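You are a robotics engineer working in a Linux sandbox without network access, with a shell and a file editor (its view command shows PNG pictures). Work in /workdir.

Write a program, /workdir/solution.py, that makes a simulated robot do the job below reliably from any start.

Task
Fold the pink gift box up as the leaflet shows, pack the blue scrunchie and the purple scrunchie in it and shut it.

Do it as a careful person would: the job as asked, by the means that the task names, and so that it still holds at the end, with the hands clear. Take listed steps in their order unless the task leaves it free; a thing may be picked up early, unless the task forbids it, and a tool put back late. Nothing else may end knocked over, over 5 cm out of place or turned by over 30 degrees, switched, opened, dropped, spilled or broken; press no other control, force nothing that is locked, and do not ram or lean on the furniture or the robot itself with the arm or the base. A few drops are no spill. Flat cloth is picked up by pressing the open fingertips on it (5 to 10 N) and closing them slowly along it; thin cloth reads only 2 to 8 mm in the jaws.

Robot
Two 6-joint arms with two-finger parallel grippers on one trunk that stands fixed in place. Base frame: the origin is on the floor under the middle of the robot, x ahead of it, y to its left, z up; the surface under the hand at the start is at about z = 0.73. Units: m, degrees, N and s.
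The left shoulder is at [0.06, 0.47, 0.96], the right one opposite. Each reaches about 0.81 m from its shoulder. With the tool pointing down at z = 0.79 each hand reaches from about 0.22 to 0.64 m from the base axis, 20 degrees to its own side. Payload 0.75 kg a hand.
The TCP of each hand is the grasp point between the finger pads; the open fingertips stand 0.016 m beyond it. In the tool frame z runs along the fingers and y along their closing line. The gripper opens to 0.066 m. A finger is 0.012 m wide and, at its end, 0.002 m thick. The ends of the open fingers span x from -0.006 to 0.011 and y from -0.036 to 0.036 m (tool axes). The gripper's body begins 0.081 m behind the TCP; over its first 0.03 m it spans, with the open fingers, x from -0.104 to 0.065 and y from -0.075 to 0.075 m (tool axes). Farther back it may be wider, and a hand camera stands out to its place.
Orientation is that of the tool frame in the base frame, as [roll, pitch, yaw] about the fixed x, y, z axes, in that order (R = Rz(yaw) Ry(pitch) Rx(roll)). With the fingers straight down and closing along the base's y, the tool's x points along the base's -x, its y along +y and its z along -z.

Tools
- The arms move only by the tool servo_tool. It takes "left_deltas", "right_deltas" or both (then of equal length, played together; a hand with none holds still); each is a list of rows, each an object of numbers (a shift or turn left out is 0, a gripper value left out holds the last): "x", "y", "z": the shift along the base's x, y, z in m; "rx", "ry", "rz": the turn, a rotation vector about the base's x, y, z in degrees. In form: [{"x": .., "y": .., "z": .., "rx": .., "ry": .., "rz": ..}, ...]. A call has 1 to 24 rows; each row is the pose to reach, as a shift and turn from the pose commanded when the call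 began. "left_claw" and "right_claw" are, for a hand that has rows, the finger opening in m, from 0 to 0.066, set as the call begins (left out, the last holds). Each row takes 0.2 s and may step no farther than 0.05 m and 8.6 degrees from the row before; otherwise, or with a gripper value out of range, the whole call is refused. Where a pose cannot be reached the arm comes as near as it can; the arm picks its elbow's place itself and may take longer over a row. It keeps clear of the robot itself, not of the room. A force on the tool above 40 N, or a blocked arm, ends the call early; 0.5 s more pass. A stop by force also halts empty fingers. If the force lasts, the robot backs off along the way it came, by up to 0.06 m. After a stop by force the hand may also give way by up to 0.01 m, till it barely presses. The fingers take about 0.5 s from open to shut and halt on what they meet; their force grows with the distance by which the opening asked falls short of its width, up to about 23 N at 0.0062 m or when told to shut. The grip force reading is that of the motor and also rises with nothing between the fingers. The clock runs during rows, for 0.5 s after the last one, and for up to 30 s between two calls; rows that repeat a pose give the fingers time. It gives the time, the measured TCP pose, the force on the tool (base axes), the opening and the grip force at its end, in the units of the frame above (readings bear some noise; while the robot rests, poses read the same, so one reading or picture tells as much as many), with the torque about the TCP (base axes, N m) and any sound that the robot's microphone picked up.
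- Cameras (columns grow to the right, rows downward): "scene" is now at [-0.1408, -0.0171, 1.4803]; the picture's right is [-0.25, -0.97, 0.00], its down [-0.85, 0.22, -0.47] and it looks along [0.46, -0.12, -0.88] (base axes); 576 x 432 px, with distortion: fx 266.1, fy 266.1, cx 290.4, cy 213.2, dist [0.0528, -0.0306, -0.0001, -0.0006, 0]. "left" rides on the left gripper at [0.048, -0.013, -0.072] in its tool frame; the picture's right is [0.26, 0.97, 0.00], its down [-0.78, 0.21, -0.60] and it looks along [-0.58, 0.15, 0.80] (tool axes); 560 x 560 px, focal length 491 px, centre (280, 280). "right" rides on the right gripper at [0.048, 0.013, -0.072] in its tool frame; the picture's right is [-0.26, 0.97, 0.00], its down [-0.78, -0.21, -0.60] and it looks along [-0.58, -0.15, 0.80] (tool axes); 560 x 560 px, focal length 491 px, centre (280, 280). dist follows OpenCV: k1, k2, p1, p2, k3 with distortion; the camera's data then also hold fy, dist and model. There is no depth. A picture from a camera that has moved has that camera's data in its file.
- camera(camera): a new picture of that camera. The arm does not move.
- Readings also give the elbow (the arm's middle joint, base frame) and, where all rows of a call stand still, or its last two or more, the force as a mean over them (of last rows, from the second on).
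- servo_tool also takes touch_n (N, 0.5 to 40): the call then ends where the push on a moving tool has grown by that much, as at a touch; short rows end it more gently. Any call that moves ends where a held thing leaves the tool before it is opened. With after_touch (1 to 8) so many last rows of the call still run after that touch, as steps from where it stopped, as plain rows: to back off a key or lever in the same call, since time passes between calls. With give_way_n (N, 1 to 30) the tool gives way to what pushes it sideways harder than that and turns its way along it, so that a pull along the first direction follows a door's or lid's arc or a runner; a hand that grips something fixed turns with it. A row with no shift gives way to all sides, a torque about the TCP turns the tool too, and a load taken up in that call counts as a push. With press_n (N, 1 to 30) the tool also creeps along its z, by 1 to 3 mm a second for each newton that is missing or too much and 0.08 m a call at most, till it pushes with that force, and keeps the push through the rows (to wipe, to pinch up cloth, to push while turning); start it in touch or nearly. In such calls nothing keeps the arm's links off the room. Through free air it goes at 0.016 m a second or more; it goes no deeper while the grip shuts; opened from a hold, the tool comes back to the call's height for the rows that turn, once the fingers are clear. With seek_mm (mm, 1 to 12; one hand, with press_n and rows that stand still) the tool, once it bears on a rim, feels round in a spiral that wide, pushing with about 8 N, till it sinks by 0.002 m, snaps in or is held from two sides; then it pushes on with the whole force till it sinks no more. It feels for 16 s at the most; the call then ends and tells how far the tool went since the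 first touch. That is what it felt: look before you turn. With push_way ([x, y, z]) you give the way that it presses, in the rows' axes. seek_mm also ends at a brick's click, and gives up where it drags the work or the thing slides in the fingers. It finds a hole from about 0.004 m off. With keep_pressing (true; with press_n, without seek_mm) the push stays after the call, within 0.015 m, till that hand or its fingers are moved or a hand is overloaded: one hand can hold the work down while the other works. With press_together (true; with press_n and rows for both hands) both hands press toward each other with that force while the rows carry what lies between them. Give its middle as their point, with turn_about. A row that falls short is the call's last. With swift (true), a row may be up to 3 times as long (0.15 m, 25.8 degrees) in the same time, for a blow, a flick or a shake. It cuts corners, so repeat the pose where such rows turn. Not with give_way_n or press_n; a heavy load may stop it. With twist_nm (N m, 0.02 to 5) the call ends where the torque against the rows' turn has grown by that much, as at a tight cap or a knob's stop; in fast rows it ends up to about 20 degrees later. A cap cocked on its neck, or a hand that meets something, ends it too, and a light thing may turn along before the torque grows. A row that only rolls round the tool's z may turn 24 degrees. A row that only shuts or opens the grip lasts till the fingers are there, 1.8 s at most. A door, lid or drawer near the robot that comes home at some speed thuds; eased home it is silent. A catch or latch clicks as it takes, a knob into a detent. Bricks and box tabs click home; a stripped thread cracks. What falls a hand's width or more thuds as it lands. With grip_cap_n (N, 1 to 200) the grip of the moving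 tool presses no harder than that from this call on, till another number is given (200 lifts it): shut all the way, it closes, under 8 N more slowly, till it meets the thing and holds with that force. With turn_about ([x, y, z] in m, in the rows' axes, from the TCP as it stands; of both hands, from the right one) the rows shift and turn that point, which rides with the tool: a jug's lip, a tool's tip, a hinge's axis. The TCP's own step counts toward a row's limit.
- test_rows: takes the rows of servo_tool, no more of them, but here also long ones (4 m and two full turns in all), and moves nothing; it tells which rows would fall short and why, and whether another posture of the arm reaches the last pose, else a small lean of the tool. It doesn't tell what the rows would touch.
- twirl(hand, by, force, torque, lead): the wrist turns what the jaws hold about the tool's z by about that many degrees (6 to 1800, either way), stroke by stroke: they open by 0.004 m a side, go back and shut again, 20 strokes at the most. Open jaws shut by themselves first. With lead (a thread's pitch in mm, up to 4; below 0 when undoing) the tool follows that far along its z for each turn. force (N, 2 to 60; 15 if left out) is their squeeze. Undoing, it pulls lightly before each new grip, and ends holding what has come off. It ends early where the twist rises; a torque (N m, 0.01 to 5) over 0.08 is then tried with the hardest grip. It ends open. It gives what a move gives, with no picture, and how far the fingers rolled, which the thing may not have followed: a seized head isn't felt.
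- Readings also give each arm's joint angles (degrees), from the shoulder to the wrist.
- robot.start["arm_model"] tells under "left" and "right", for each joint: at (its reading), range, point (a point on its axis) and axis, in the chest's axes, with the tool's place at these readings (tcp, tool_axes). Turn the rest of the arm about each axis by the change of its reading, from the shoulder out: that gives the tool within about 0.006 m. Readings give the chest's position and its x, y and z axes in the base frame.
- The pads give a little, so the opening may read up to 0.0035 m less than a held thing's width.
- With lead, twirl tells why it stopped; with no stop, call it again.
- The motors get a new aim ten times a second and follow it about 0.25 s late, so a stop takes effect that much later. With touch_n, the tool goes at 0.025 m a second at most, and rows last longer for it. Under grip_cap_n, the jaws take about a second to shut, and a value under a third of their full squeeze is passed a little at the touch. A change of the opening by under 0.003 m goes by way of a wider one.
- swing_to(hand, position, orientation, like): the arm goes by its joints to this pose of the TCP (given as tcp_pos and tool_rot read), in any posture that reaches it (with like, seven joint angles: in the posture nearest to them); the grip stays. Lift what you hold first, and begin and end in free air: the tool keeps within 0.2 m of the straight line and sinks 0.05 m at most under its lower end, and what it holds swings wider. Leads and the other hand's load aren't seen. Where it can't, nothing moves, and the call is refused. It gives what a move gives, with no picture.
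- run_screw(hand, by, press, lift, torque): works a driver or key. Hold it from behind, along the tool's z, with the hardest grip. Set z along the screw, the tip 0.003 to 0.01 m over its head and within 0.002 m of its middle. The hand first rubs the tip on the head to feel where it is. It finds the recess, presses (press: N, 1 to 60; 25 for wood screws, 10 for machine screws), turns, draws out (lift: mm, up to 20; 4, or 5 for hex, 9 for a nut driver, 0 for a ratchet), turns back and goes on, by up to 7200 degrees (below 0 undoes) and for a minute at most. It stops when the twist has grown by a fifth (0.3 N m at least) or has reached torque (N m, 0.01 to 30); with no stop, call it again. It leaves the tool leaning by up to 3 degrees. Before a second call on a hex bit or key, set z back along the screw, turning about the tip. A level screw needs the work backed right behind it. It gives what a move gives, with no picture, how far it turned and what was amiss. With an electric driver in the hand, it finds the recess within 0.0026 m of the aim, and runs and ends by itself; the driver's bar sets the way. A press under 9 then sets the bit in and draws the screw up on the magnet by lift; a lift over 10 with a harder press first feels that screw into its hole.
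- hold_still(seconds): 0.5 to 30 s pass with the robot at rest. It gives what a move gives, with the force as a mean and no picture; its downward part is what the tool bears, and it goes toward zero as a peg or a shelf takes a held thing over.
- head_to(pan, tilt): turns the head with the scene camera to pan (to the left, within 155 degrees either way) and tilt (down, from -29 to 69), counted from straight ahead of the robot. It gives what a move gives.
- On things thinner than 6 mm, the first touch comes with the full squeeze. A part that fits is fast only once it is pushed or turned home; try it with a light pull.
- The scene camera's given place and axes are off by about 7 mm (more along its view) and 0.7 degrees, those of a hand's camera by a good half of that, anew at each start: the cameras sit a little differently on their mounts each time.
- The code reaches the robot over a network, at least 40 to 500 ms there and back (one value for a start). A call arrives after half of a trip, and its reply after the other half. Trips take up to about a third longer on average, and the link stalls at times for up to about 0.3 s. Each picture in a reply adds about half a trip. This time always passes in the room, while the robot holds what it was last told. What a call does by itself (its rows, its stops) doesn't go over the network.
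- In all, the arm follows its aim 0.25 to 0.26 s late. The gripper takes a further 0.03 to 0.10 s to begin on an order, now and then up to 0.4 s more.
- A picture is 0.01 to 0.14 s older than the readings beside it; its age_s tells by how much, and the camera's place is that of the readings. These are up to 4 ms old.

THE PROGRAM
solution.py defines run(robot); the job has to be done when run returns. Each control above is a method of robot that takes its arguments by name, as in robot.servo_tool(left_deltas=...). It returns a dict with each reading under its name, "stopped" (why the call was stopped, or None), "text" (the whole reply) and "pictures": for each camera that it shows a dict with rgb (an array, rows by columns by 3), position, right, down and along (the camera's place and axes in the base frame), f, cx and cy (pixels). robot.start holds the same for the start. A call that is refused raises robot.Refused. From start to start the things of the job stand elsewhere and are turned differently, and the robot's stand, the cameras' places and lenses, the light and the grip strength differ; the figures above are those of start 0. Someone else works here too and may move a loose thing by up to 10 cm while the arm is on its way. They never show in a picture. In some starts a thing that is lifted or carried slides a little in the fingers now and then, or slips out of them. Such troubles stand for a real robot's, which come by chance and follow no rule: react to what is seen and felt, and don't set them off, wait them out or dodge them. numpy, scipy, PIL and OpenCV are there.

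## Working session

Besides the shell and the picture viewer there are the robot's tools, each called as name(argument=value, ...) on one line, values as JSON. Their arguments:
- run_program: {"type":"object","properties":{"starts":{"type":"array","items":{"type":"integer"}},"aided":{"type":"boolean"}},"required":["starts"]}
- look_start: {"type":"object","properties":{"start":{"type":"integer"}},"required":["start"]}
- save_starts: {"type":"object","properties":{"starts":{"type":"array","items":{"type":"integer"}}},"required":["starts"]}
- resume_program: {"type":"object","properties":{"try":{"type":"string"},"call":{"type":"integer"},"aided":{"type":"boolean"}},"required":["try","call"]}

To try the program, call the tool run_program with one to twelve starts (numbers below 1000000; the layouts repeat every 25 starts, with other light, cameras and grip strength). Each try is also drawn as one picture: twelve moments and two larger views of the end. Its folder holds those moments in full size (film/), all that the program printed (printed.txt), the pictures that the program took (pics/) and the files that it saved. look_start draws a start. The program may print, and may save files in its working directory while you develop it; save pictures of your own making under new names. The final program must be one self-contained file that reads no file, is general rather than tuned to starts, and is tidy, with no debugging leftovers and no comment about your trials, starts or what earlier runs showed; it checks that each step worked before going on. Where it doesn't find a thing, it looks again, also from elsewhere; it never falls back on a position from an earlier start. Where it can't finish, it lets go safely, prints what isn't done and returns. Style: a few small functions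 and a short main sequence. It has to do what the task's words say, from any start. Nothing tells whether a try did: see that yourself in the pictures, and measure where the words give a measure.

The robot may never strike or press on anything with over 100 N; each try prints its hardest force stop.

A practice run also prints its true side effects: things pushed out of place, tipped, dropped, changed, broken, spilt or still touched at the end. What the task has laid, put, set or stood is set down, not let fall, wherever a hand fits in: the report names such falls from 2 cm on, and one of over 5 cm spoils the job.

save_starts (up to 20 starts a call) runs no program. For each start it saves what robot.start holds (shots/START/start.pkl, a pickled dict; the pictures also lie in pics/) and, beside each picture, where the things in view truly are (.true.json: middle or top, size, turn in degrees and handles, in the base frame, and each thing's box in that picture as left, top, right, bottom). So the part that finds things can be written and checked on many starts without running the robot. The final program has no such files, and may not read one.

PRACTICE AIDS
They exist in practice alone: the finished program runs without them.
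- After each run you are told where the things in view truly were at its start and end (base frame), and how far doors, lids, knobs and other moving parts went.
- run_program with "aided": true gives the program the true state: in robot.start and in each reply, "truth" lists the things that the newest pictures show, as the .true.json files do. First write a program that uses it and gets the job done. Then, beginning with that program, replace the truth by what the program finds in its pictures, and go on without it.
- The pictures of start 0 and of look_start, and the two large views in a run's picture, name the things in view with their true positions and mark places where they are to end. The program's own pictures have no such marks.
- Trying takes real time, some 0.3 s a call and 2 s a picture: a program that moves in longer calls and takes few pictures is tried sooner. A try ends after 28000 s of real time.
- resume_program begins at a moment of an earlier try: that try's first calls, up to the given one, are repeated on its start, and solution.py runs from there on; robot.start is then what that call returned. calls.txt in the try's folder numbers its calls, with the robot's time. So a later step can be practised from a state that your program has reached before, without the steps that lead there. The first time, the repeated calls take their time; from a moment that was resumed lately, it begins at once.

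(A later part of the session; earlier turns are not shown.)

```bash
cd /workdir; cat src/b_eyes.py
```

```text
# ---------------------------------------------------------------- the blank

CARD, WALL = 3.0, 50.5  # thickness of the card, height of the folded walls' upper creases
Panel = namedtuple('Panel', 'parent crease out outline')


def both_halves(*half):
    return [*half, *[(-x, y) for x, y in half[::-1]]]


def blank_panels():
    panels = {
        'base': Panel(None, (0, 0), (0, 1), both_halves((86.5, -64.1), (86.5, 64.1))),
        'front': Panel('base', (0, -64.1), (0, -1), both_halves((89, -64.1), (89, -112.9))),
        'top': Panel('front', (0, -112.9), (0, -1), both_halves((85, -112.9), (85, -119.9))),
        'inner': Panel('top', (0, -119.9), (0, -1), both_halves((83, -119.9), (80.5, -166.7))),
        'back': Panel('base', (0, 64.1), (0, 1), both_halves((87, 64.1), (87, 113.1))),
        'lid': Panel('back', (0, 113.1), (0, 1), both_halves((82, 113.1), (82, 231.1))),
        'flap': Panel('lid', (0, 231.1), (0, 1), both_halves((76, 231.1), (65.7, 270.4)))}
    far = {
        'side': Panel('base', (86.5, 0), (1, 0), [(86.5, -60.7), (135.5, -60.7), (135.5, 60.7), (86.5, 60.7)]),
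        'front ear': Panel('side', (0, -60.7), (0, -1),
                           [(90, -60.7), (133.3, -60.7), (133, -101), (123.5, -120), (90, -120)]),
        'back ear': Panel('side', (0, 60.7), (0, 1), [(90, 60.7), (133.3, 60.7), (133, 97.5), (123.5, 116), (90, 116)]),
        'wing': Panel('lid', (82, 0), (1, 0), [(82, 223.5), (122.6, 207.7), (122.4, 163), (113.2, 144.9),
                                               (102.6, 130.3), (92.6, 121.8), (82, 118.8)]),
        'tab': Panel('inner', (0, -166.7), (0, -1), [(32, -166.7), (65, -166.7), (65, -169.6), (32, -169.6)])}
    for side, flip in (('near ', np.array([-1, 1])), ('far ', np.array([1, 1]))):
        for name, p in far.items():
            parent = side + p.parent if p.parent in far else p.parent
            panels[side + name] = Panel(parent, p.crease * flip, p.out * flip, p.outline * flip)
    return panels


def outline_points():
    """Points on both faces' outlines, the edges' directions there and the panels that they belong to."""
    rows = []
    for k, panel in enumerate(PANELS.values()):
        corners = np.array(panel.outline, float)
        for a, b in zip(corners, np.roll(corners, 1, axis=0)):
            length = norm(b - a)
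            for t in np.linspace(0, 1, int(length / 4) + 1, endpoint=False):
                rows += [(*(a + (b - a) * t), z, 1, *((b - a) / length), 0, 0, k, t > 0) for z in (0, CARD)]
    rows = np.array(rows)
    return rows[:, :4], rows[:, 4:8], rows[:, 8].astype(int), rows[:, 9] > 0


PANELS = blank_panels()
POINTS, TANGENTS, OWNER, OFF_CORNER = outline_points()
FOLD = {name: i for i, name in enumerate(PANELS)}


def panel_frames(box, folds):
    frames = {None: box}
    for (name, p), angle in zip(PANELS.items(), folds):
        R, crease = rotm((p.out[1] * angle, -p.out[0] * angle, 0)), np.array([*p.crease, CARD / 2])
        frames[name] = frames[p.parent] @ frame(crease - R @ crease, R)
    return np.array([frames[name] for name in PANELS])


def placed(frames, chosen=slice(None), points=POINTS):
    return np.einsum('nij,nj->ni', frames[OWNER[chosen]], points[chosen])[:, :3]


def facing(frames, eye):
    """Which outline points belong to the faces turned towards the eye."""
    upper = np.einsum('ni,ni->n', eye - frames[:, :3, 3], frames[:, :3, 2]) > CARD / 2
    return upper[OWNER] == (POINTS[:, 2] > 0)


# ---------------------------------------------------------------- pictures

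class Shot:
    """A picture with its camera's data and its pixels sorted by colour."""

    def __init__(self, name, picture, mirror, q, white):
        self.name, self.q = name, q
        self.f, self.centre = picture['f'], np.array([picture['cx'], picture['cy']])
        self.dist = picture.get('dist', np.zeros(5))
        axes = np.array([picture[k] for k in ('right', 'down', 'along')]).T
        self.pose = frame(mirror @ (np.array(picture['position']) * 1e3 - TABLE), mirror @ axes)
        self.blur = 2 if name == 'scene' else 4
        rgb = cv2.GaussianBlur(picture['rgb'].astype(np.float32), (0, 0), self.blur / 4) + 6
        self.light = rgb.mean(-1) / np.percentile(rgb.mean(-1), 95)
        red, blue = np.log(rgb[..., 0] / rgb[..., 1]), np.log(rgb[..., 2] / rgb[..., 1])
        grey = (np.abs(red - 0.02) < 0.14) & (np.abs(blue + 0.08) < 0.14) & (self.light > 0.65)
        self.white = (np.median(red[grey]), np.median(blue[grey])) if grey.mean() > 0.05 else white
        red, blue = red - self.white[0], blue - self.white[1]
        self.red = red
        self.pink = (red > np.interp(self.light, [0.17, 0.2, 0.4], [1, 0.3, 0.16])) & (red < 0.75)
        self.pink &= (blue > 0.15 * red - 0.06) & (blue < 0.7 * red + 0.04)
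        self.table = (np.abs(red) < 0.12) & (np.abs(blue) < 0.13) & (self.light > (0.52 if name == 'scene' else 0.38))
        self.colour = {'blue': (red < -0.3) & (blue > 0.12) & (self.light > 0.12),
                       'purple': (red > 0.13) & (blue > 0.3) & (blue > red) & (self.light > 0.12)}

    def project(self, camera, points):
        """Pixels and depths of points."""
        P = (points - camera[:3, 3]) @ camera[:3, :3]
        xy = P[..., :2] / np.maximum(P[..., 2:], 5)
        r2 = np.minimum((xy ** 2).sum(-1, keepdims=True), 2.5)
        return xy * (1 + self.dist[0] * r2 + self.dist[1] * r2 * r2) * self.f + self.centre, P[..., 2]

    def drop(self, camera, pixels, height):
        """Where the rays of these pixels reach that height."""
        seen = xy = (pixels - self.centre) / self.f
        for _ in range(4):
            r2 = (xy ** 2).sum(-1, keepdims=True)
            xy = seen / (1 + self.dist[0] * r2 + self.dist[1] * r2 * r2)
        rays = np.c_[xy, np.ones(len(xy))] @ camera[:3, :3].T
        return camera[:2, 3] + rays[:, :2] * (camera[2, 3] - height) / np.maximum(-rays[:, 2:], 1e-3)

    def fingertip(self, near):
        """The upper inner corner of the dark finger near that pixel."""
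        u, v = np.maximum(near.astype(int) - 70, 0)
        patch = self.light[v:v + 140, u:u + 140]
        dark = (patch < np.percentile(patch, [10, 65]).mean()).astype(np.uint8)
        _, labels, stats, _ = cv2.connectedComponentsWithStats(cv2.morphologyEx(dark, cv2.MORPH_OPEN, np.ones((3, 3))))
        rows, columns = np.nonzero(labels == np.r_[0, stats[1:, cv2.CC_STAT_AREA]].argmax())
        k = np.argmin(rows + 0.7 * np.sign(near[0] - self.centre[0]) * columns)
        return np.array([u + columns[k], v + rows[k]])

    def edges(self, pixels, normals, reach):
        """Offsets along the normals to the next step from card to table (nan where there is none)."""
        k, half = self.blur, self.blur // 4 + 1
        s = np.arange(-reach, reach + 1)
        line = pixels[:, None] + normals[:, None] * np.arange(-reach - k, reach + k + 1)[:, None]
        red, pink, table = sample(self.red, line, 1), sample(self.pink, line), sample(self.table, line)
        fall = red[:, k - half:-k - half] - red[:, k + half:red.shape[1] - k + half]
        score = np.maximum(fall, 0) * pink[:, :-2 * k] * table[:, 2 * k:]
        best = s[(score * (1 - 0.5 * np.abs(s) / reach)).argmax(1)]
        weight = score ** 2 * (np.abs(s - best[:, None]) <= 2)
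        return np.where(score.max(1) > 0.05, weight @ s / (weight.sum(1) + 1e-9), np.nan)


def sample(image, pixels, order=0):
    return map_coordinates(image, [pixels[..., 1], pixels[..., 0]], order=order)


def painted(shape, pixels, seen):
    """The area that the panels cover."""
    mask = np.zeros(shape, np.uint8)
    for k in range(len(PANELS)):
        corners = pixels[(OWNER == k) & seen]
        if len(corners) > 2:
            cv2.fillConvexPoly(mask, cv2.convexHull((corners * 8).round().astype(np.int32)), 1, shift=3)
    return mask > 0


# ---------------------------------------------------------------- tracking

JOINTS = {'left': np.r_[0:6], 'right': np.r_[6:12]}  # lasting errors of the joints' readings
PLAY = {'left': np.r_[12:18], 'right': np.r_[18:24]}  # their part that changes with the posture
MOUNT = {'left': np.r_[24:30], 'right': np.r_[30:36], 'scene': np.r_[36:42]}
BOX, FOLDS = np.r_[42:45], np.r_[45:45 + len(PANELS)]
SPREAD = np.r_[[2] * 12, [0.15] * 12, ([3] * 3 + [0.4] * 3) * 2, 7, 7, 10, [0.7] * 3, 10, 10, 2, [0.1] * len(PANELS)]
RIGID = [FOLD[name] for name in ('base', 'near tab', 'far tab')]


class Eyes:
    """One Gaussian estimate of the box's place, its folds, and the errors of the arms and cameras."""

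    def __init__(self):
        self.x, self.P = np.zeros(len(SPREAD)), np.diag(SPREAD ** 2)
        self.touched = False

    def box(self):
        return flat(*self.x[BOX])

    def fold(self, name):
        return self.x[FOLDS[FOLD[name]]]

    def panels(self, x=None):
        x = self.x if x is None else x
        return panel_frames(flat(*x[BOX]), x[FOLDS])

    def assume(self, index, value, spread):
        self.x[index] = value
        self.P[index, :] = self.P[:, index] = 0
        self.P[index, index] = np.square(spread)

    def expect(self, name, angle, spread=4):
        self.assume(FOLDS[FOLD[name]], angle, spread)

    def doubt(self, names, spread):
        for name in names:
            self.expect(name, self.fold(name), spread)

    def stir(self):
        """The box has been touched, so it and its folds may have moved a little."""
        folds = np.where(np.abs(self.x[FOLDS]) > 5, 2, 0.3)
        folds[RIGID] = folds[self.P[FOLDS, FOLDS] > 10] = 0
        self.P[BOX, BOX] += np.square([3, 3, 1.5])
        self.P[FOLDS, FOLDS] += folds ** 2
        self.touched = False

    def errors(self, name, x=None):
        x = self.x if x is None else x
        return x[JOINTS[name]] + x[PLAY[name]]

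    def camera(self, shot, x=None):
        x = self.x if x is None else x
        mount = x[MOUNT[shot.name]]
        T = shot.pose @ frame(mount[:3], rotm(mount[3:]))
        if shot.name == 'scene':
            return T
        return tcp(shot.name, shot.q + self.errors(shot.name, x)) @ inv(tcp(shot.name, shot.q)) @ T

    def contour(self, shot, x):
        """The outline points that border on free table, with their pixels, outward normals and pixels a mm."""
        frames, camera = self.panels(x), self.camera(shot, x)
        points = placed(frames)
        pixels, depth = shot.project(camera, points)
        shown = facing(frames, camera[:3, 3])
        mask = painted(shot.pink.shape, pixels, shown & (depth > 15))
        along = shot.project(camera, points + placed(frames, points=TANGENTS))[0] - pixels
        normals = along[:, ::-1] * [1, -1] / (norm(along, axis=1, keepdims=True) + 1e-9)
        normals[sample(mask, pixels + normals * 3)] *= -1
        zoom = shot.f / np.maximum(depth, 15)
        free = [~sample(mask, pixels + normals * d) for d in (1.6, 2 + zoom[:, None], 2 + 4 * zoom[:, None])]
        inside = ((pixels > 6) & (pixels < np.array(mask.shape[::-1]) - 6)).all(1) & (depth > 30)
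        inside &= sample(mask, pixels - normals * (2 + 2.5 * zoom[:, None])) & (norm(along, axis=1) > 0.25 * zoom)
        chosen = np.flatnonzero(np.all(free, 0) & inside & shown & OFF_CORNER)
        return chosen, pixels[chosen], normals[chosen], zoom[chosen]

    def solve(self, x, H, misses, noise, scale):
        """A robust Kalman step from x, where the measurements miss by that much."""
        prior, step = inv(self.P), np.zeros(len(x))
        for _ in range(6):
            weight = 1 / (1 + ((misses - H @ step) / scale) ** 2) / noise ** 2
            information = prior + H.T @ (weight[:, None] * H)
            step = np.linalg.solve(information, prior @ (self.x - x) + H.T @ (weight * misses))
        return x + step, inv(information)

    def slopes(self, shot, x, f):
        columns = np.r_[MOUNT[shot.name], JOINTS.get(shot.name, []), BOX, FOLDS].astype(int)
        H = np.zeros((len(f(x)), len(x)))
        H[:, columns] = jacobian(f, x, columns, [0.01] * len(columns))
        if shot.name != 'scene':
            H[:, PLAY[shot.name]] = H[:, JOINTS[shot.name]]
        return H

    def align(self, shot, x, reach):
        """Draws the model's outline onto the picture's edges, searching ever closer."""
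        P = self.P
        for reach in [int(reach * 0.6 ** k) + shot.blur for k in range(7)]:
            chosen, pixels, normals, zoom = self.contour(shot, x)
            misses = shot.edges(pixels, normals, reach)
            ok = np.isfinite(misses)
            if ok.sum() < 8:
                break
            H = self.slopes(shot, x, lambda y: (
                shot.project(self.camera(shot, y), placed(self.panels(y), chosen[ok]))[0] * normals[ok]).sum(1))
            x, P = self.solve(x, H, misses[ok], 1.2 * zoom[ok] + 1.5, max(reach / 5, shot.blur / 2))
        return x, P

    def agreement(self, shot, x):
        """Numbers of outline points that the picture bears out and that it contradicts."""
        _, pixels, normals, zoom = self.contour(shot, x)
        reach = normals * (1.5 + 2.5 * zoom[:, None])
        good = sample(shot.pink, pixels - reach) & (sample(shot.table, pixels + reach) | sample(shot.table, pixels + 2 * reach))
        bad = sample(shot.table, pixels - reach) | sample(shot.pink, pixels + reach)
        return (good & ~bad).sum(), bad.sum()

    def mismatch(self, shot, x):
        frames, camera = self.panels(x), self.camera(shot, x)
        pixels, depth = shot.project(camera, placed(frames))
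        mask = painted(shot.pink.shape, pixels, facing(frames, camera[:3, 3]) & (depth > 15))
        return np.where(mask, shot.table, shot.pink).sum()

    def scan(self, shot, x, name):
        """x with that fold at the angle that fits best; among equals, the one nearest to the expected."""
        index, trials = FOLDS[FOLD[name]], []
        middle = placed(self.panels(x), OWNER == FOLD[name]).mean(0)
        zoom = shot.f / norm(self.camera(shot, x)[:3, 3] - middle)
        for angle in np.arange(-40 if 'ear' in name.split() else 0, 121, 4):
            y = x.copy()
            y[index] = angle
            trials.append((self.mismatch(shot, y) / zoom ** 2 + 1.5 * abs(angle - self.x[index]), y))
        return min(trials, key=lambda t: t[0])[1]

    def fit(self, shot, doubted):
        reach = 5 if shot.name == 'scene' else 50
        x, P = self.align(shot, self.x, reach)
        for name in doubted:
            y = self.scan(shot, x, name)
            if np.abs(y - x).max() > 8:
                y, Q = self.align(shot, np.where(y == x, self.x, y), reach)
                if self.mismatch(shot, y) < self.mismatch(shot, x):
                    x, P = y, Q
        return x, (P + P.T) / 2

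    def see(self, shot, doubted=()):
        """Takes a picture into the estimate, unless the model cannot be made to fit it."""
        if self.touched:
            self.stir()
        if shot.name != 'scene':
            self.assume(PLAY[shot.name], 0, SPREAD[PLAY[shot.name]])
        self.doubt([name for name in doubted if abs(self.fold(name)) > 5], 12)
        for _ in range(2):
            x, P = self.fit(shot, doubted)
            good, bad = self.agreement(shot, x)
            step = (x - self.x)[:FOLDS[0]]
            surprise = step @ np.linalg.solve(self.P[:FOLDS[0], :FOLDS[0]], step)
            self.last = int(good), int(bad), int(surprise)  #D
            if good >= 15 and bad < 0.4 * good and surprise < 50:
                self.x, self.P = x, P
                self.doubt([name for name in doubted if abs(self.fold(name)) > 5], 3)
                return True
            self.P[BOX, BOX] += np.square([15, 15, 5])
        return False

    def see_fingers(self, shots):
        """Learns from the wide open fingertips' inner corners how the camera sits on its hand."""
        shot = shots[-1]

        def shown(x):
            hand = tcp(shot.name, shot.q + self.errors(shot.name, x))
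            return shot.project(self.camera(shot, x), apply(hand, [(7.5, 34, TIP), (7.5, -34, TIP)]))[0].ravel()

        guess = shown(self.x)
        found = np.array([np.r_[s.fingertip(guess[:2]), s.fingertip(guess[2:])] for s in shots])
        middle = np.median(found, axis=0)
        self.last = middle - guess, found - middle  #D
        if not ((np.abs(found - middle) < 4).sum(0) > 1).all() or np.abs(middle - guess).max() > 68:
            return False
        self.x, self.P = self.solve(self.x, self.slopes(shot, self.x, shown), middle - guess, np.full(4, 2.0), 50)
        return True

    def table_view(self, shot, image, cell=4):
        """An image as it falls on the table, and the places of its cells."""
        places = np.stack(np.meshgrid(np.arange(0, 900, cell), np.arange(-640, 640, cell), indexing='ij'), -1)
        pixels = shot.project(self.camera(shot), np.dstack([places, 0 * places[..., 0]]))[0]
        return sample(image.astype(np.float32), pixels, 1), places

    def search(self, shot, yaws, cell=4, half=90):
        """Searches the whole scene picture for the box as it is now folded."""
        view, places = self.table_view(shot, 1.0 * shot.pink - 0.7 * shot.table, cell)
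        view, best = np.pad(view, half), (-np.inf, None)
        eye = self.camera(shot)[:3, 3] - [*self.x[BOX][:2], 0]
        for yaw in yaws:
            points = placed(panel_frames(flat(0, 0, yaw), self.x[FOLDS]))
            shadow = eye[:2] + (points[:, :2] - eye[:2]) * eye[2] / (eye[2] - points[:, 2:])
            mask = painted((2 * half + 1,) * 2, shadow[:, ::-1] / cell + half, points[:, 2] < 1e3).astype(np.float32)
            score = cv2.matchTemplate(view, 2 * mask - cv2.dilate(mask, np.ones((9, 9))), cv2.TM_CCORR)
            if score.max() > best[0]:
                best = score.max(), (*places[np.unravel_index(score.argmax(), score.shape)], yaw)
        before = self.x.copy(), self.P.copy()
        self.assume(BOX, best[1], SPREAD[BOX])
        if self.see(shot):
            return True
        self.x, self.P = before
        return False

    def scrunchie(self, shot, colour):
        """The middle of a whole ring of that colour and the right size, or None."""
        mask = cv2.morphologyEx(shot.colour[colour].astype(np.uint8), cv2.MORPH_CLOSE, np.ones((3, 3)))
        found = []
        for outline in cv2.findContours(mask, cv2.RETR_EXTERNAL, cv2.CHAIN_APPROX_NONE)[0]:
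            pixels = outline[:, 0].astype(float)
            if len(pixels) < 16 or pixels.min() < 1 or (pixels > np.array(mask.shape[::-1]) - 2).any():
                continue
            hull = cv2.convexHull(shot.drop(self.camera(shot), pixels, 9.5).astype(np.float32))
            middle, size, _ = cv2.fitEllipse(hull) if len(hull) > 5 else ((0, 0), (0, 0), 0)
            if 42 < min(size) and max(size) < 85 and 150 < middle[0] < 850 and abs(middle[1]) < 650:
                found.append((np.abs(np.subtract(size, 58)).sum(), middle))
        return np.array(min(found)[1]) if found else None
```

```bash
cd /workdir; cat src/c_rig.py
```

```text
# ---------------------------------------------------------------- the robot

OPEN, FULL_GRIP = 66, 200
REACH = 568  # from the shoulder to the wrist
BODY = [(0, 75, -95), (0, -75, -95), (65, 0, -85), (-104, 0, -100)]  # the gripper's corners, from the fingertips


def leaning(x, y, camera=180):
    """Fingers down, leaning towards +x and +y by these angles, with the camera on the side of that azimuth."""
    along = np.array([sin(x) / cos(x), sin(y) / cos(y), -1])
    along /= norm(along)
    across = np.array([sin(camera), -cos(camera), 0])
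    across -= along * (across @ along)
    across /= norm(across)
    return np.c_[np.cross(across, along), across, along]


def pointing(x, y, z, R):
    """The pose that puts the middle of the fingertips there."""
    return frame((x, y, z), R) @ shift(x=-2.5)


def above(pose, height):
    return shift(z=max(0, height - pose[2, 3])) @ pose


class Hand:
    """An arm with soft joints, aimed so that sag, friction and a wanted push are allowed for."""

    def __init__(self, rig, name, reply):
        self.rig, self.eyes, self.name = rig, rig.eyes, name
        self.real = name if rig.mirror[1, 1] > 0 else OTHER[name]
        self.load, self.trim, self.drift = np.zeros(3), np.zeros(6), np.zeros(6)
        self.claw, self.bias, self.unsure = OPEN, 0.0, True
        self.read(reply)
        self.goal = self.sent = self.command = self.q

    def read(self, reply):
        """Takes the joint angles, refined by the more finely read tool position."""
        M = self.rig.mirror
        q = np.delete(reply[self.real + '_joint angles'], 2) * SIGNS[self.name]
        R = Rotation.from_euler('xyz', reply[self.real + '_tool_rot'], degrees=True).as_matrix()
        seen = frame(M @ (np.array(reply[self.real + '_tcp_pos']) * 1e3 - TABLE), M @ R @ M)
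        weight = np.repeat([0.4, 1], 3)

        def error(joints):
            return between(seen, tcp(self.name, joints)) * weight

        J = jacobian(error, q, range(6), [0.01] * 6)
        self.q = q - np.linalg.solve(J.T @ J + np.eye(6), J.T @ error(q))
        self.width = reply[self.real + '_width'] * 1e3
        self.force = M @ reply[self.real + '_contact_force']  #D

    def pose(self, q):
        """The fingertips' pose in the box's frame."""
        return inv(self.eyes.box()) @ shift(z=self.bias) @ tcp(self.name, q + self.eyes.errors(self.name)) @ shift(z=TIP)

    def at(self):
        return self.pose(self.q)

    def aim(self):
        return self.pose(self.goal)

    def solve(self, pose):
        T = shift(z=-self.bias) @ self.eyes.box() @ pose @ shift(z=-TIP)
        return joints_for(self.name, T) - self.eyes.errors(self.name)

    def stretch(self, pose):
        return apply(self.eyes.box() @ pose, (0, 0, -WRIST - TIP)) - SHOULDER[self.name]

    def strain(self, pose):
        """By how much a pose is too far away, too near the robot's own stand or too straight in the wrist."""
        if norm(self.stretch(pose)) > REACH:
            return norm(self.stretch(pose)) - REACH
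        body = apply(self.eyes.box() @ pose, BODY)
        return max(0, np.minimum(195 - body[:, 0], 125 - body[:, 2]).max(), 18 - self.solve(pose)[4])

    def within_reach(self, pose):
        out = self.stretch(pose)
        back = out * [1, 1, 0] * min(0, np.sqrt(REACH ** 2 - out[2] ** 2) / norm(out[:2]) - 1)
        return shift(*back @ self.eyes.box()[:3, :3]) @ pose

    def drive(self, q):
        """The joint command that brings the arm to q."""
        frames = chain(self.name, q)
        weight, push = gravity(frames), torques(frames, apply(frames[-1], (0, 0, WRIST + TIP)), self.load)
        self.goal, q = q, q + self.trim + push / STIFFNESS
        self.drift, self.sent = np.clip(self.drift + (q - self.sent) / 0.1, -1, 1), q
        sag = [0, -0.2 - 0.155 * weight[1], -0.08 * weight[2], -2.4 * weight[3], -0.12, 0]
        friction = [0.15, 0.43 + 0.09 * abs(weight[1] - push[1]), 0.42, 0.05, 0.18, 0.15]
        return q + sag + friction * self.drift

    def swing(self, q):
        """Sends the arm to q outright, which also makes its command known."""
        self.trim, self.load, self.sent = np.zeros(6), np.zeros(3), self.q
        self.command = self.drive(q)
        T, M = tcp(self.name, self.command), self.rig.mirror
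        try:
            self.rig.take(self.rig.robot.swing_to(
                hand=self.real, position=((M @ T[:3, 3] + TABLE) / 1e3).tolist(),
                orientation=Rotation.from_matrix(M @ T[:3, :3] @ M).as_euler('xyz', degrees=True).tolist(),
                like=np.insert(self.command * SIGNS[self.name], 2, 0).tolist()))
            self.unsure = bool(self.rig.reply['stopped'])
        except self.rig.robot.Refused:
            log('swing refused', self.name)  #D
            self.sent, self.unsure = self.q, True
            self.command = self.drive(self.q)

    def line(self, poses, step=20):
        path, A = [], self.aim()
        for B in poses:
            d, n = between(A, B), steps(A, B, step, 4)
            path += [self.solve(frame(A[:3, 3] + d[:3] * k / n, rotm(d[3:] * k / n) @ A[:3, :3])) for k in range(1, n + 1)]
            A = B
        return path

    def go(self, *poses, load=None, claw=None, cap=None, fix=0, step=20):
        """Moves in straight lines. load: the push in N, downwards or a vector; fix: mm of lag to make up for."""
        self.trim = self.trim + 0.9 * (self.goal - self.q) if fix else np.zeros(6)
        self.trim *= min(1, fix / (1e-9 + norm(between(self.aim(), self.pose(self.goal + self.trim))[:3])))
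        if load is not None:
            self.load = self.eyes.box()[:3, :3] @ (load if np.ndim(load) else -load * EZ)
        if claw is not None:
            self.claw = claw
        self.eyes.touched = True
        self.rig.play({self: self.line(poses, step)}, **({'grip_cap_n': cap} if cap else {}))

    def stay(self, rows=2, **options):
        self.go(*[self.aim()] * rows, **options)

    def rise(self, height=80):
        pose = self.aim()
        if pose[2, 3] < height - 15 or self.load.any():
            self.go(pose, above(pose, min(height, pose[2, 3] + 8)), above(pose, height), load=0)

    def travel(self, pose, claw=None, height=80):
        """Goes to a pose by way of that height."""
        self.rise(height)
        a, b = self.goal, self.solve(above(pose, height))
        n = max(steps(self.aim(), self.pose(b), 28, 5.5), int(np.abs(b - a).max() / 6) + 1)
        self.trim, self.claw = np.zeros(6), self.claw if claw is None else claw
        floor = min(self.aim()[2, 3], height)
        path = [self.solve(above(self.pose(a + (b - a) * k / n), floor)) for k in range(1, n)]
        self.rig.play({self: path + [b, b]})
        if self.unsure or norm(between(self.pose(b), self.at())[:3]) > 6:
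            log('resync', self.name, self.unsure, between(self.pose(b), self.at()))  #D
            self.swing(self.q)
            self.rig.play({self: [b, b]})
        if norm(between(self.pose(b), self.at())[:3]) > 15:
            raise Blocked(self.name)
        if pose[2, 3] < height:
            self.go(pose)

    def back_out(self):
        """Lets go of whatever the fingers hold and draws them out lengthwise."""
        with suppress(Blocked):
            if self.load.any() or self.aim()[2, 3] < 75:
                self.go(self.at(), self.at(), load=0, claw=min(OPEN, self.width + 12), cap=FULL_GRIP)
                self.go(self.aim() @ shift(z=-45), step=10)
            self.rise(120)

    def park(self, x=290, height=80):
        spot = frame((x, np.sign(SHOULDER[self.name][1]) * 400, 200), leaning(10, 0))
        self.travel(inv(self.eyes.box()) @ spot, height=height)

    def inspect(self, pose, *doubted, height=80):
        """Looks at the box from a pose, following it if it has been moved."""
        for attempt in range(4):
            self.travel(self.within_reach(above(pose, height + 25 * (attempt // 2))), OPEN, height)
            before, shot = self.eyes.box(), self.rig.shoot(self.name)
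            aim = self.aim(); keep(self.rig, doubted)  #D
            seen = self.eyes.see(shot, doubted)
            seen = seen_log(self, seen, aim, doubted)  #D
            if not seen:
                self.rig.find_box()
            elif norm(between(before, self.eyes.box())[:3]) < 20:
                return shot
        raise Unfinished('the box could not be made out')


class Rig:
    """Both hands and the cameras."""

    def __init__(self, robot):
        self.robot, self.reply = robot, robot.start
        self.clicked, self.edge = False, 250
        self.orient(1)

    def orient(self, way):
        """Starts afresh in the world as it is (1) or mirrored (-1)."""
        self.eyes, self.mirror = Eyes(), np.diag([1.0, way, 1.0])
        self.left, self.right = self.hands = [Hand(self, name, self.reply) for name in SHOULDER]
        self.white = dict.fromkeys(MOUNT, (0.02, -0.08))
        for hand in self.hands:
            hand.swing(hand.q)

    def take(self, reply):
        self.reply, self.clicked = reply, self.clicked or 'click' in reply['text']
        for hand in self.hands:
            hand.read(reply)
        took(reply)  #D

    def shoot(self, name):
        hand = getattr(self, name, None)
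        real = hand.real if hand else name
        reply = self.robot.camera(camera=real)
        took(reply)  #D
        DBG['shot'] = name, reply['pictures'][real], self.mirror, hand.q if hand else None, self.white[name]  #D
        shot = Shot(name, reply['pictures'][real], self.mirror, hand.q if hand else None, self.white[name])
        self.white[name] = shot.white
        return shot

    def views(self):
        """Scene pictures: as things stand, then with the hands out of the way, then with the head turned."""
        yield self.shoot('scene')
        for x, pan in ((290, None), (400, 15), (260, -15)):
            for hand in self.hands:
                hand.park(x, 150)
            if pan:
                self.take(self.robot.head_to(pan=pan, tilt=58))
            yield self.shoot('scene')

    def find_box(self, turn=40):
        for shot in self.views():
            keep(self, ())  #D
            found = self.eyes.search(shot, self.eyes.x[BOX][2] + np.arange(-turn, turn, 4))
            log('search', found, self.eyes.last, self.eyes.x[BOX])  #D
            if found:
                return shot
        raise Unfinished('the box was not found')

    def rows(self, paths):
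        """Joint commands in steps that the robot takes, each with the index of the waypoint it leads to."""
        rows, old = [], [hand.command for hand in paths]
        for i in range(max(map(len, paths.values()))):
            new = [hand.drive(path[min(i, len(path) - 1)]) for hand, path in paths.items()]
            n = max(steps(tcp(hand.name, a), tcp(hand.name, b), 40, 7.5) for hand, a, b in zip(paths, old, new))
            rows += [(i, [a + (b - a) * k / n for a, b in zip(old, new)]) for k in range(1, n + 1)]
            old = new
        return rows

    def send(self, hands, rows, options):
        m, arguments = self.mirror[1, 1], dict(options)
        for k, hand in enumerate(hands):
            start, hand.command = tcp(hand.name, hand.command), rows[-1][1][k]
            deltas = [between(start, tcp(hand.name, row[k])) * [1e-3, m * 1e-3, 1e-3, m, 1, m] for _, row in rows]
            arguments[hand.real + '_deltas'] = [dict(zip(('x', 'y', 'z', 'rx', 'ry', 'rz'), d.tolist())) for d in deltas]
            arguments[hand.real + '_claw'] = float(hand.claw) / 1e3
        self.take(self.robot.servo_tool(**arguments))

    def play(self, paths, tries=4, **options):
        """Runs joint paths. Card that slides out of the jaws or a row that falls short is no reason to give up."""
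        rows = self.rows(paths)
        for k in range(0, len(rows), 24):
            self.send(paths, rows[k:k + 24], options)
            why = self.reply['stopped'] or ''
            if why or 'out of reach' in self.reply['text']:
                self.recover(paths)
                if not tries or why and 'left the tool' not in why:
                    raise Blocked(*[hand.name for hand in paths])
                row = re.search(r'row (\d+)', why)
                done = min(k + (int(row.group(1)) if row else 24), len(rows))
                if why or done < len(rows):
                    rest = {hand: path[min(rows[done - 1][0], len(path) - 1):] for hand, path in paths.items()}
                    self.play(rest, tries - 1, **options)
                return

    def recover(self, moving):
        """A stop resets both arms' commands: sets them anew and lets a holding hand press again."""
        aims = [(hand, hand.goal, hand.load) for hand in sorted(self.hands, key=lambda h: h not in moving)]
        for _ in range(4):
            stopped = False
            for hand, goal, load in aims:
                self.reply = dict(self.reply, stopped=None)
                hand.swing(hand.q)
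                hand.load = load * min(1, 20 / (norm(load) + 1e-9))
                if hand not in moving and not self.reply['stopped']:
                    self.send([hand], self.rows({hand: [goal] * 2}), {})
                stopped |= bool(self.reply['stopped'])
            if not stopped:
                return
        for hand in self.hands:
            hand.unsure = True

    def repeat(self, what, done, action, tries=4):
        """Acts till a check finds the step done. Blocked hands back out, and the check comes again."""
        for n in range(tries + 1):
            try:
                if done():
                    return
                if n < tries:
                    action()
            except Blocked as blocked:
                log('BLOCKED', what, blocked)  #D
                for hand in sorted(self.hands, key=lambda h: h.name not in blocked.args):
                    hand.back_out()
        raise Unfinished(what)
```

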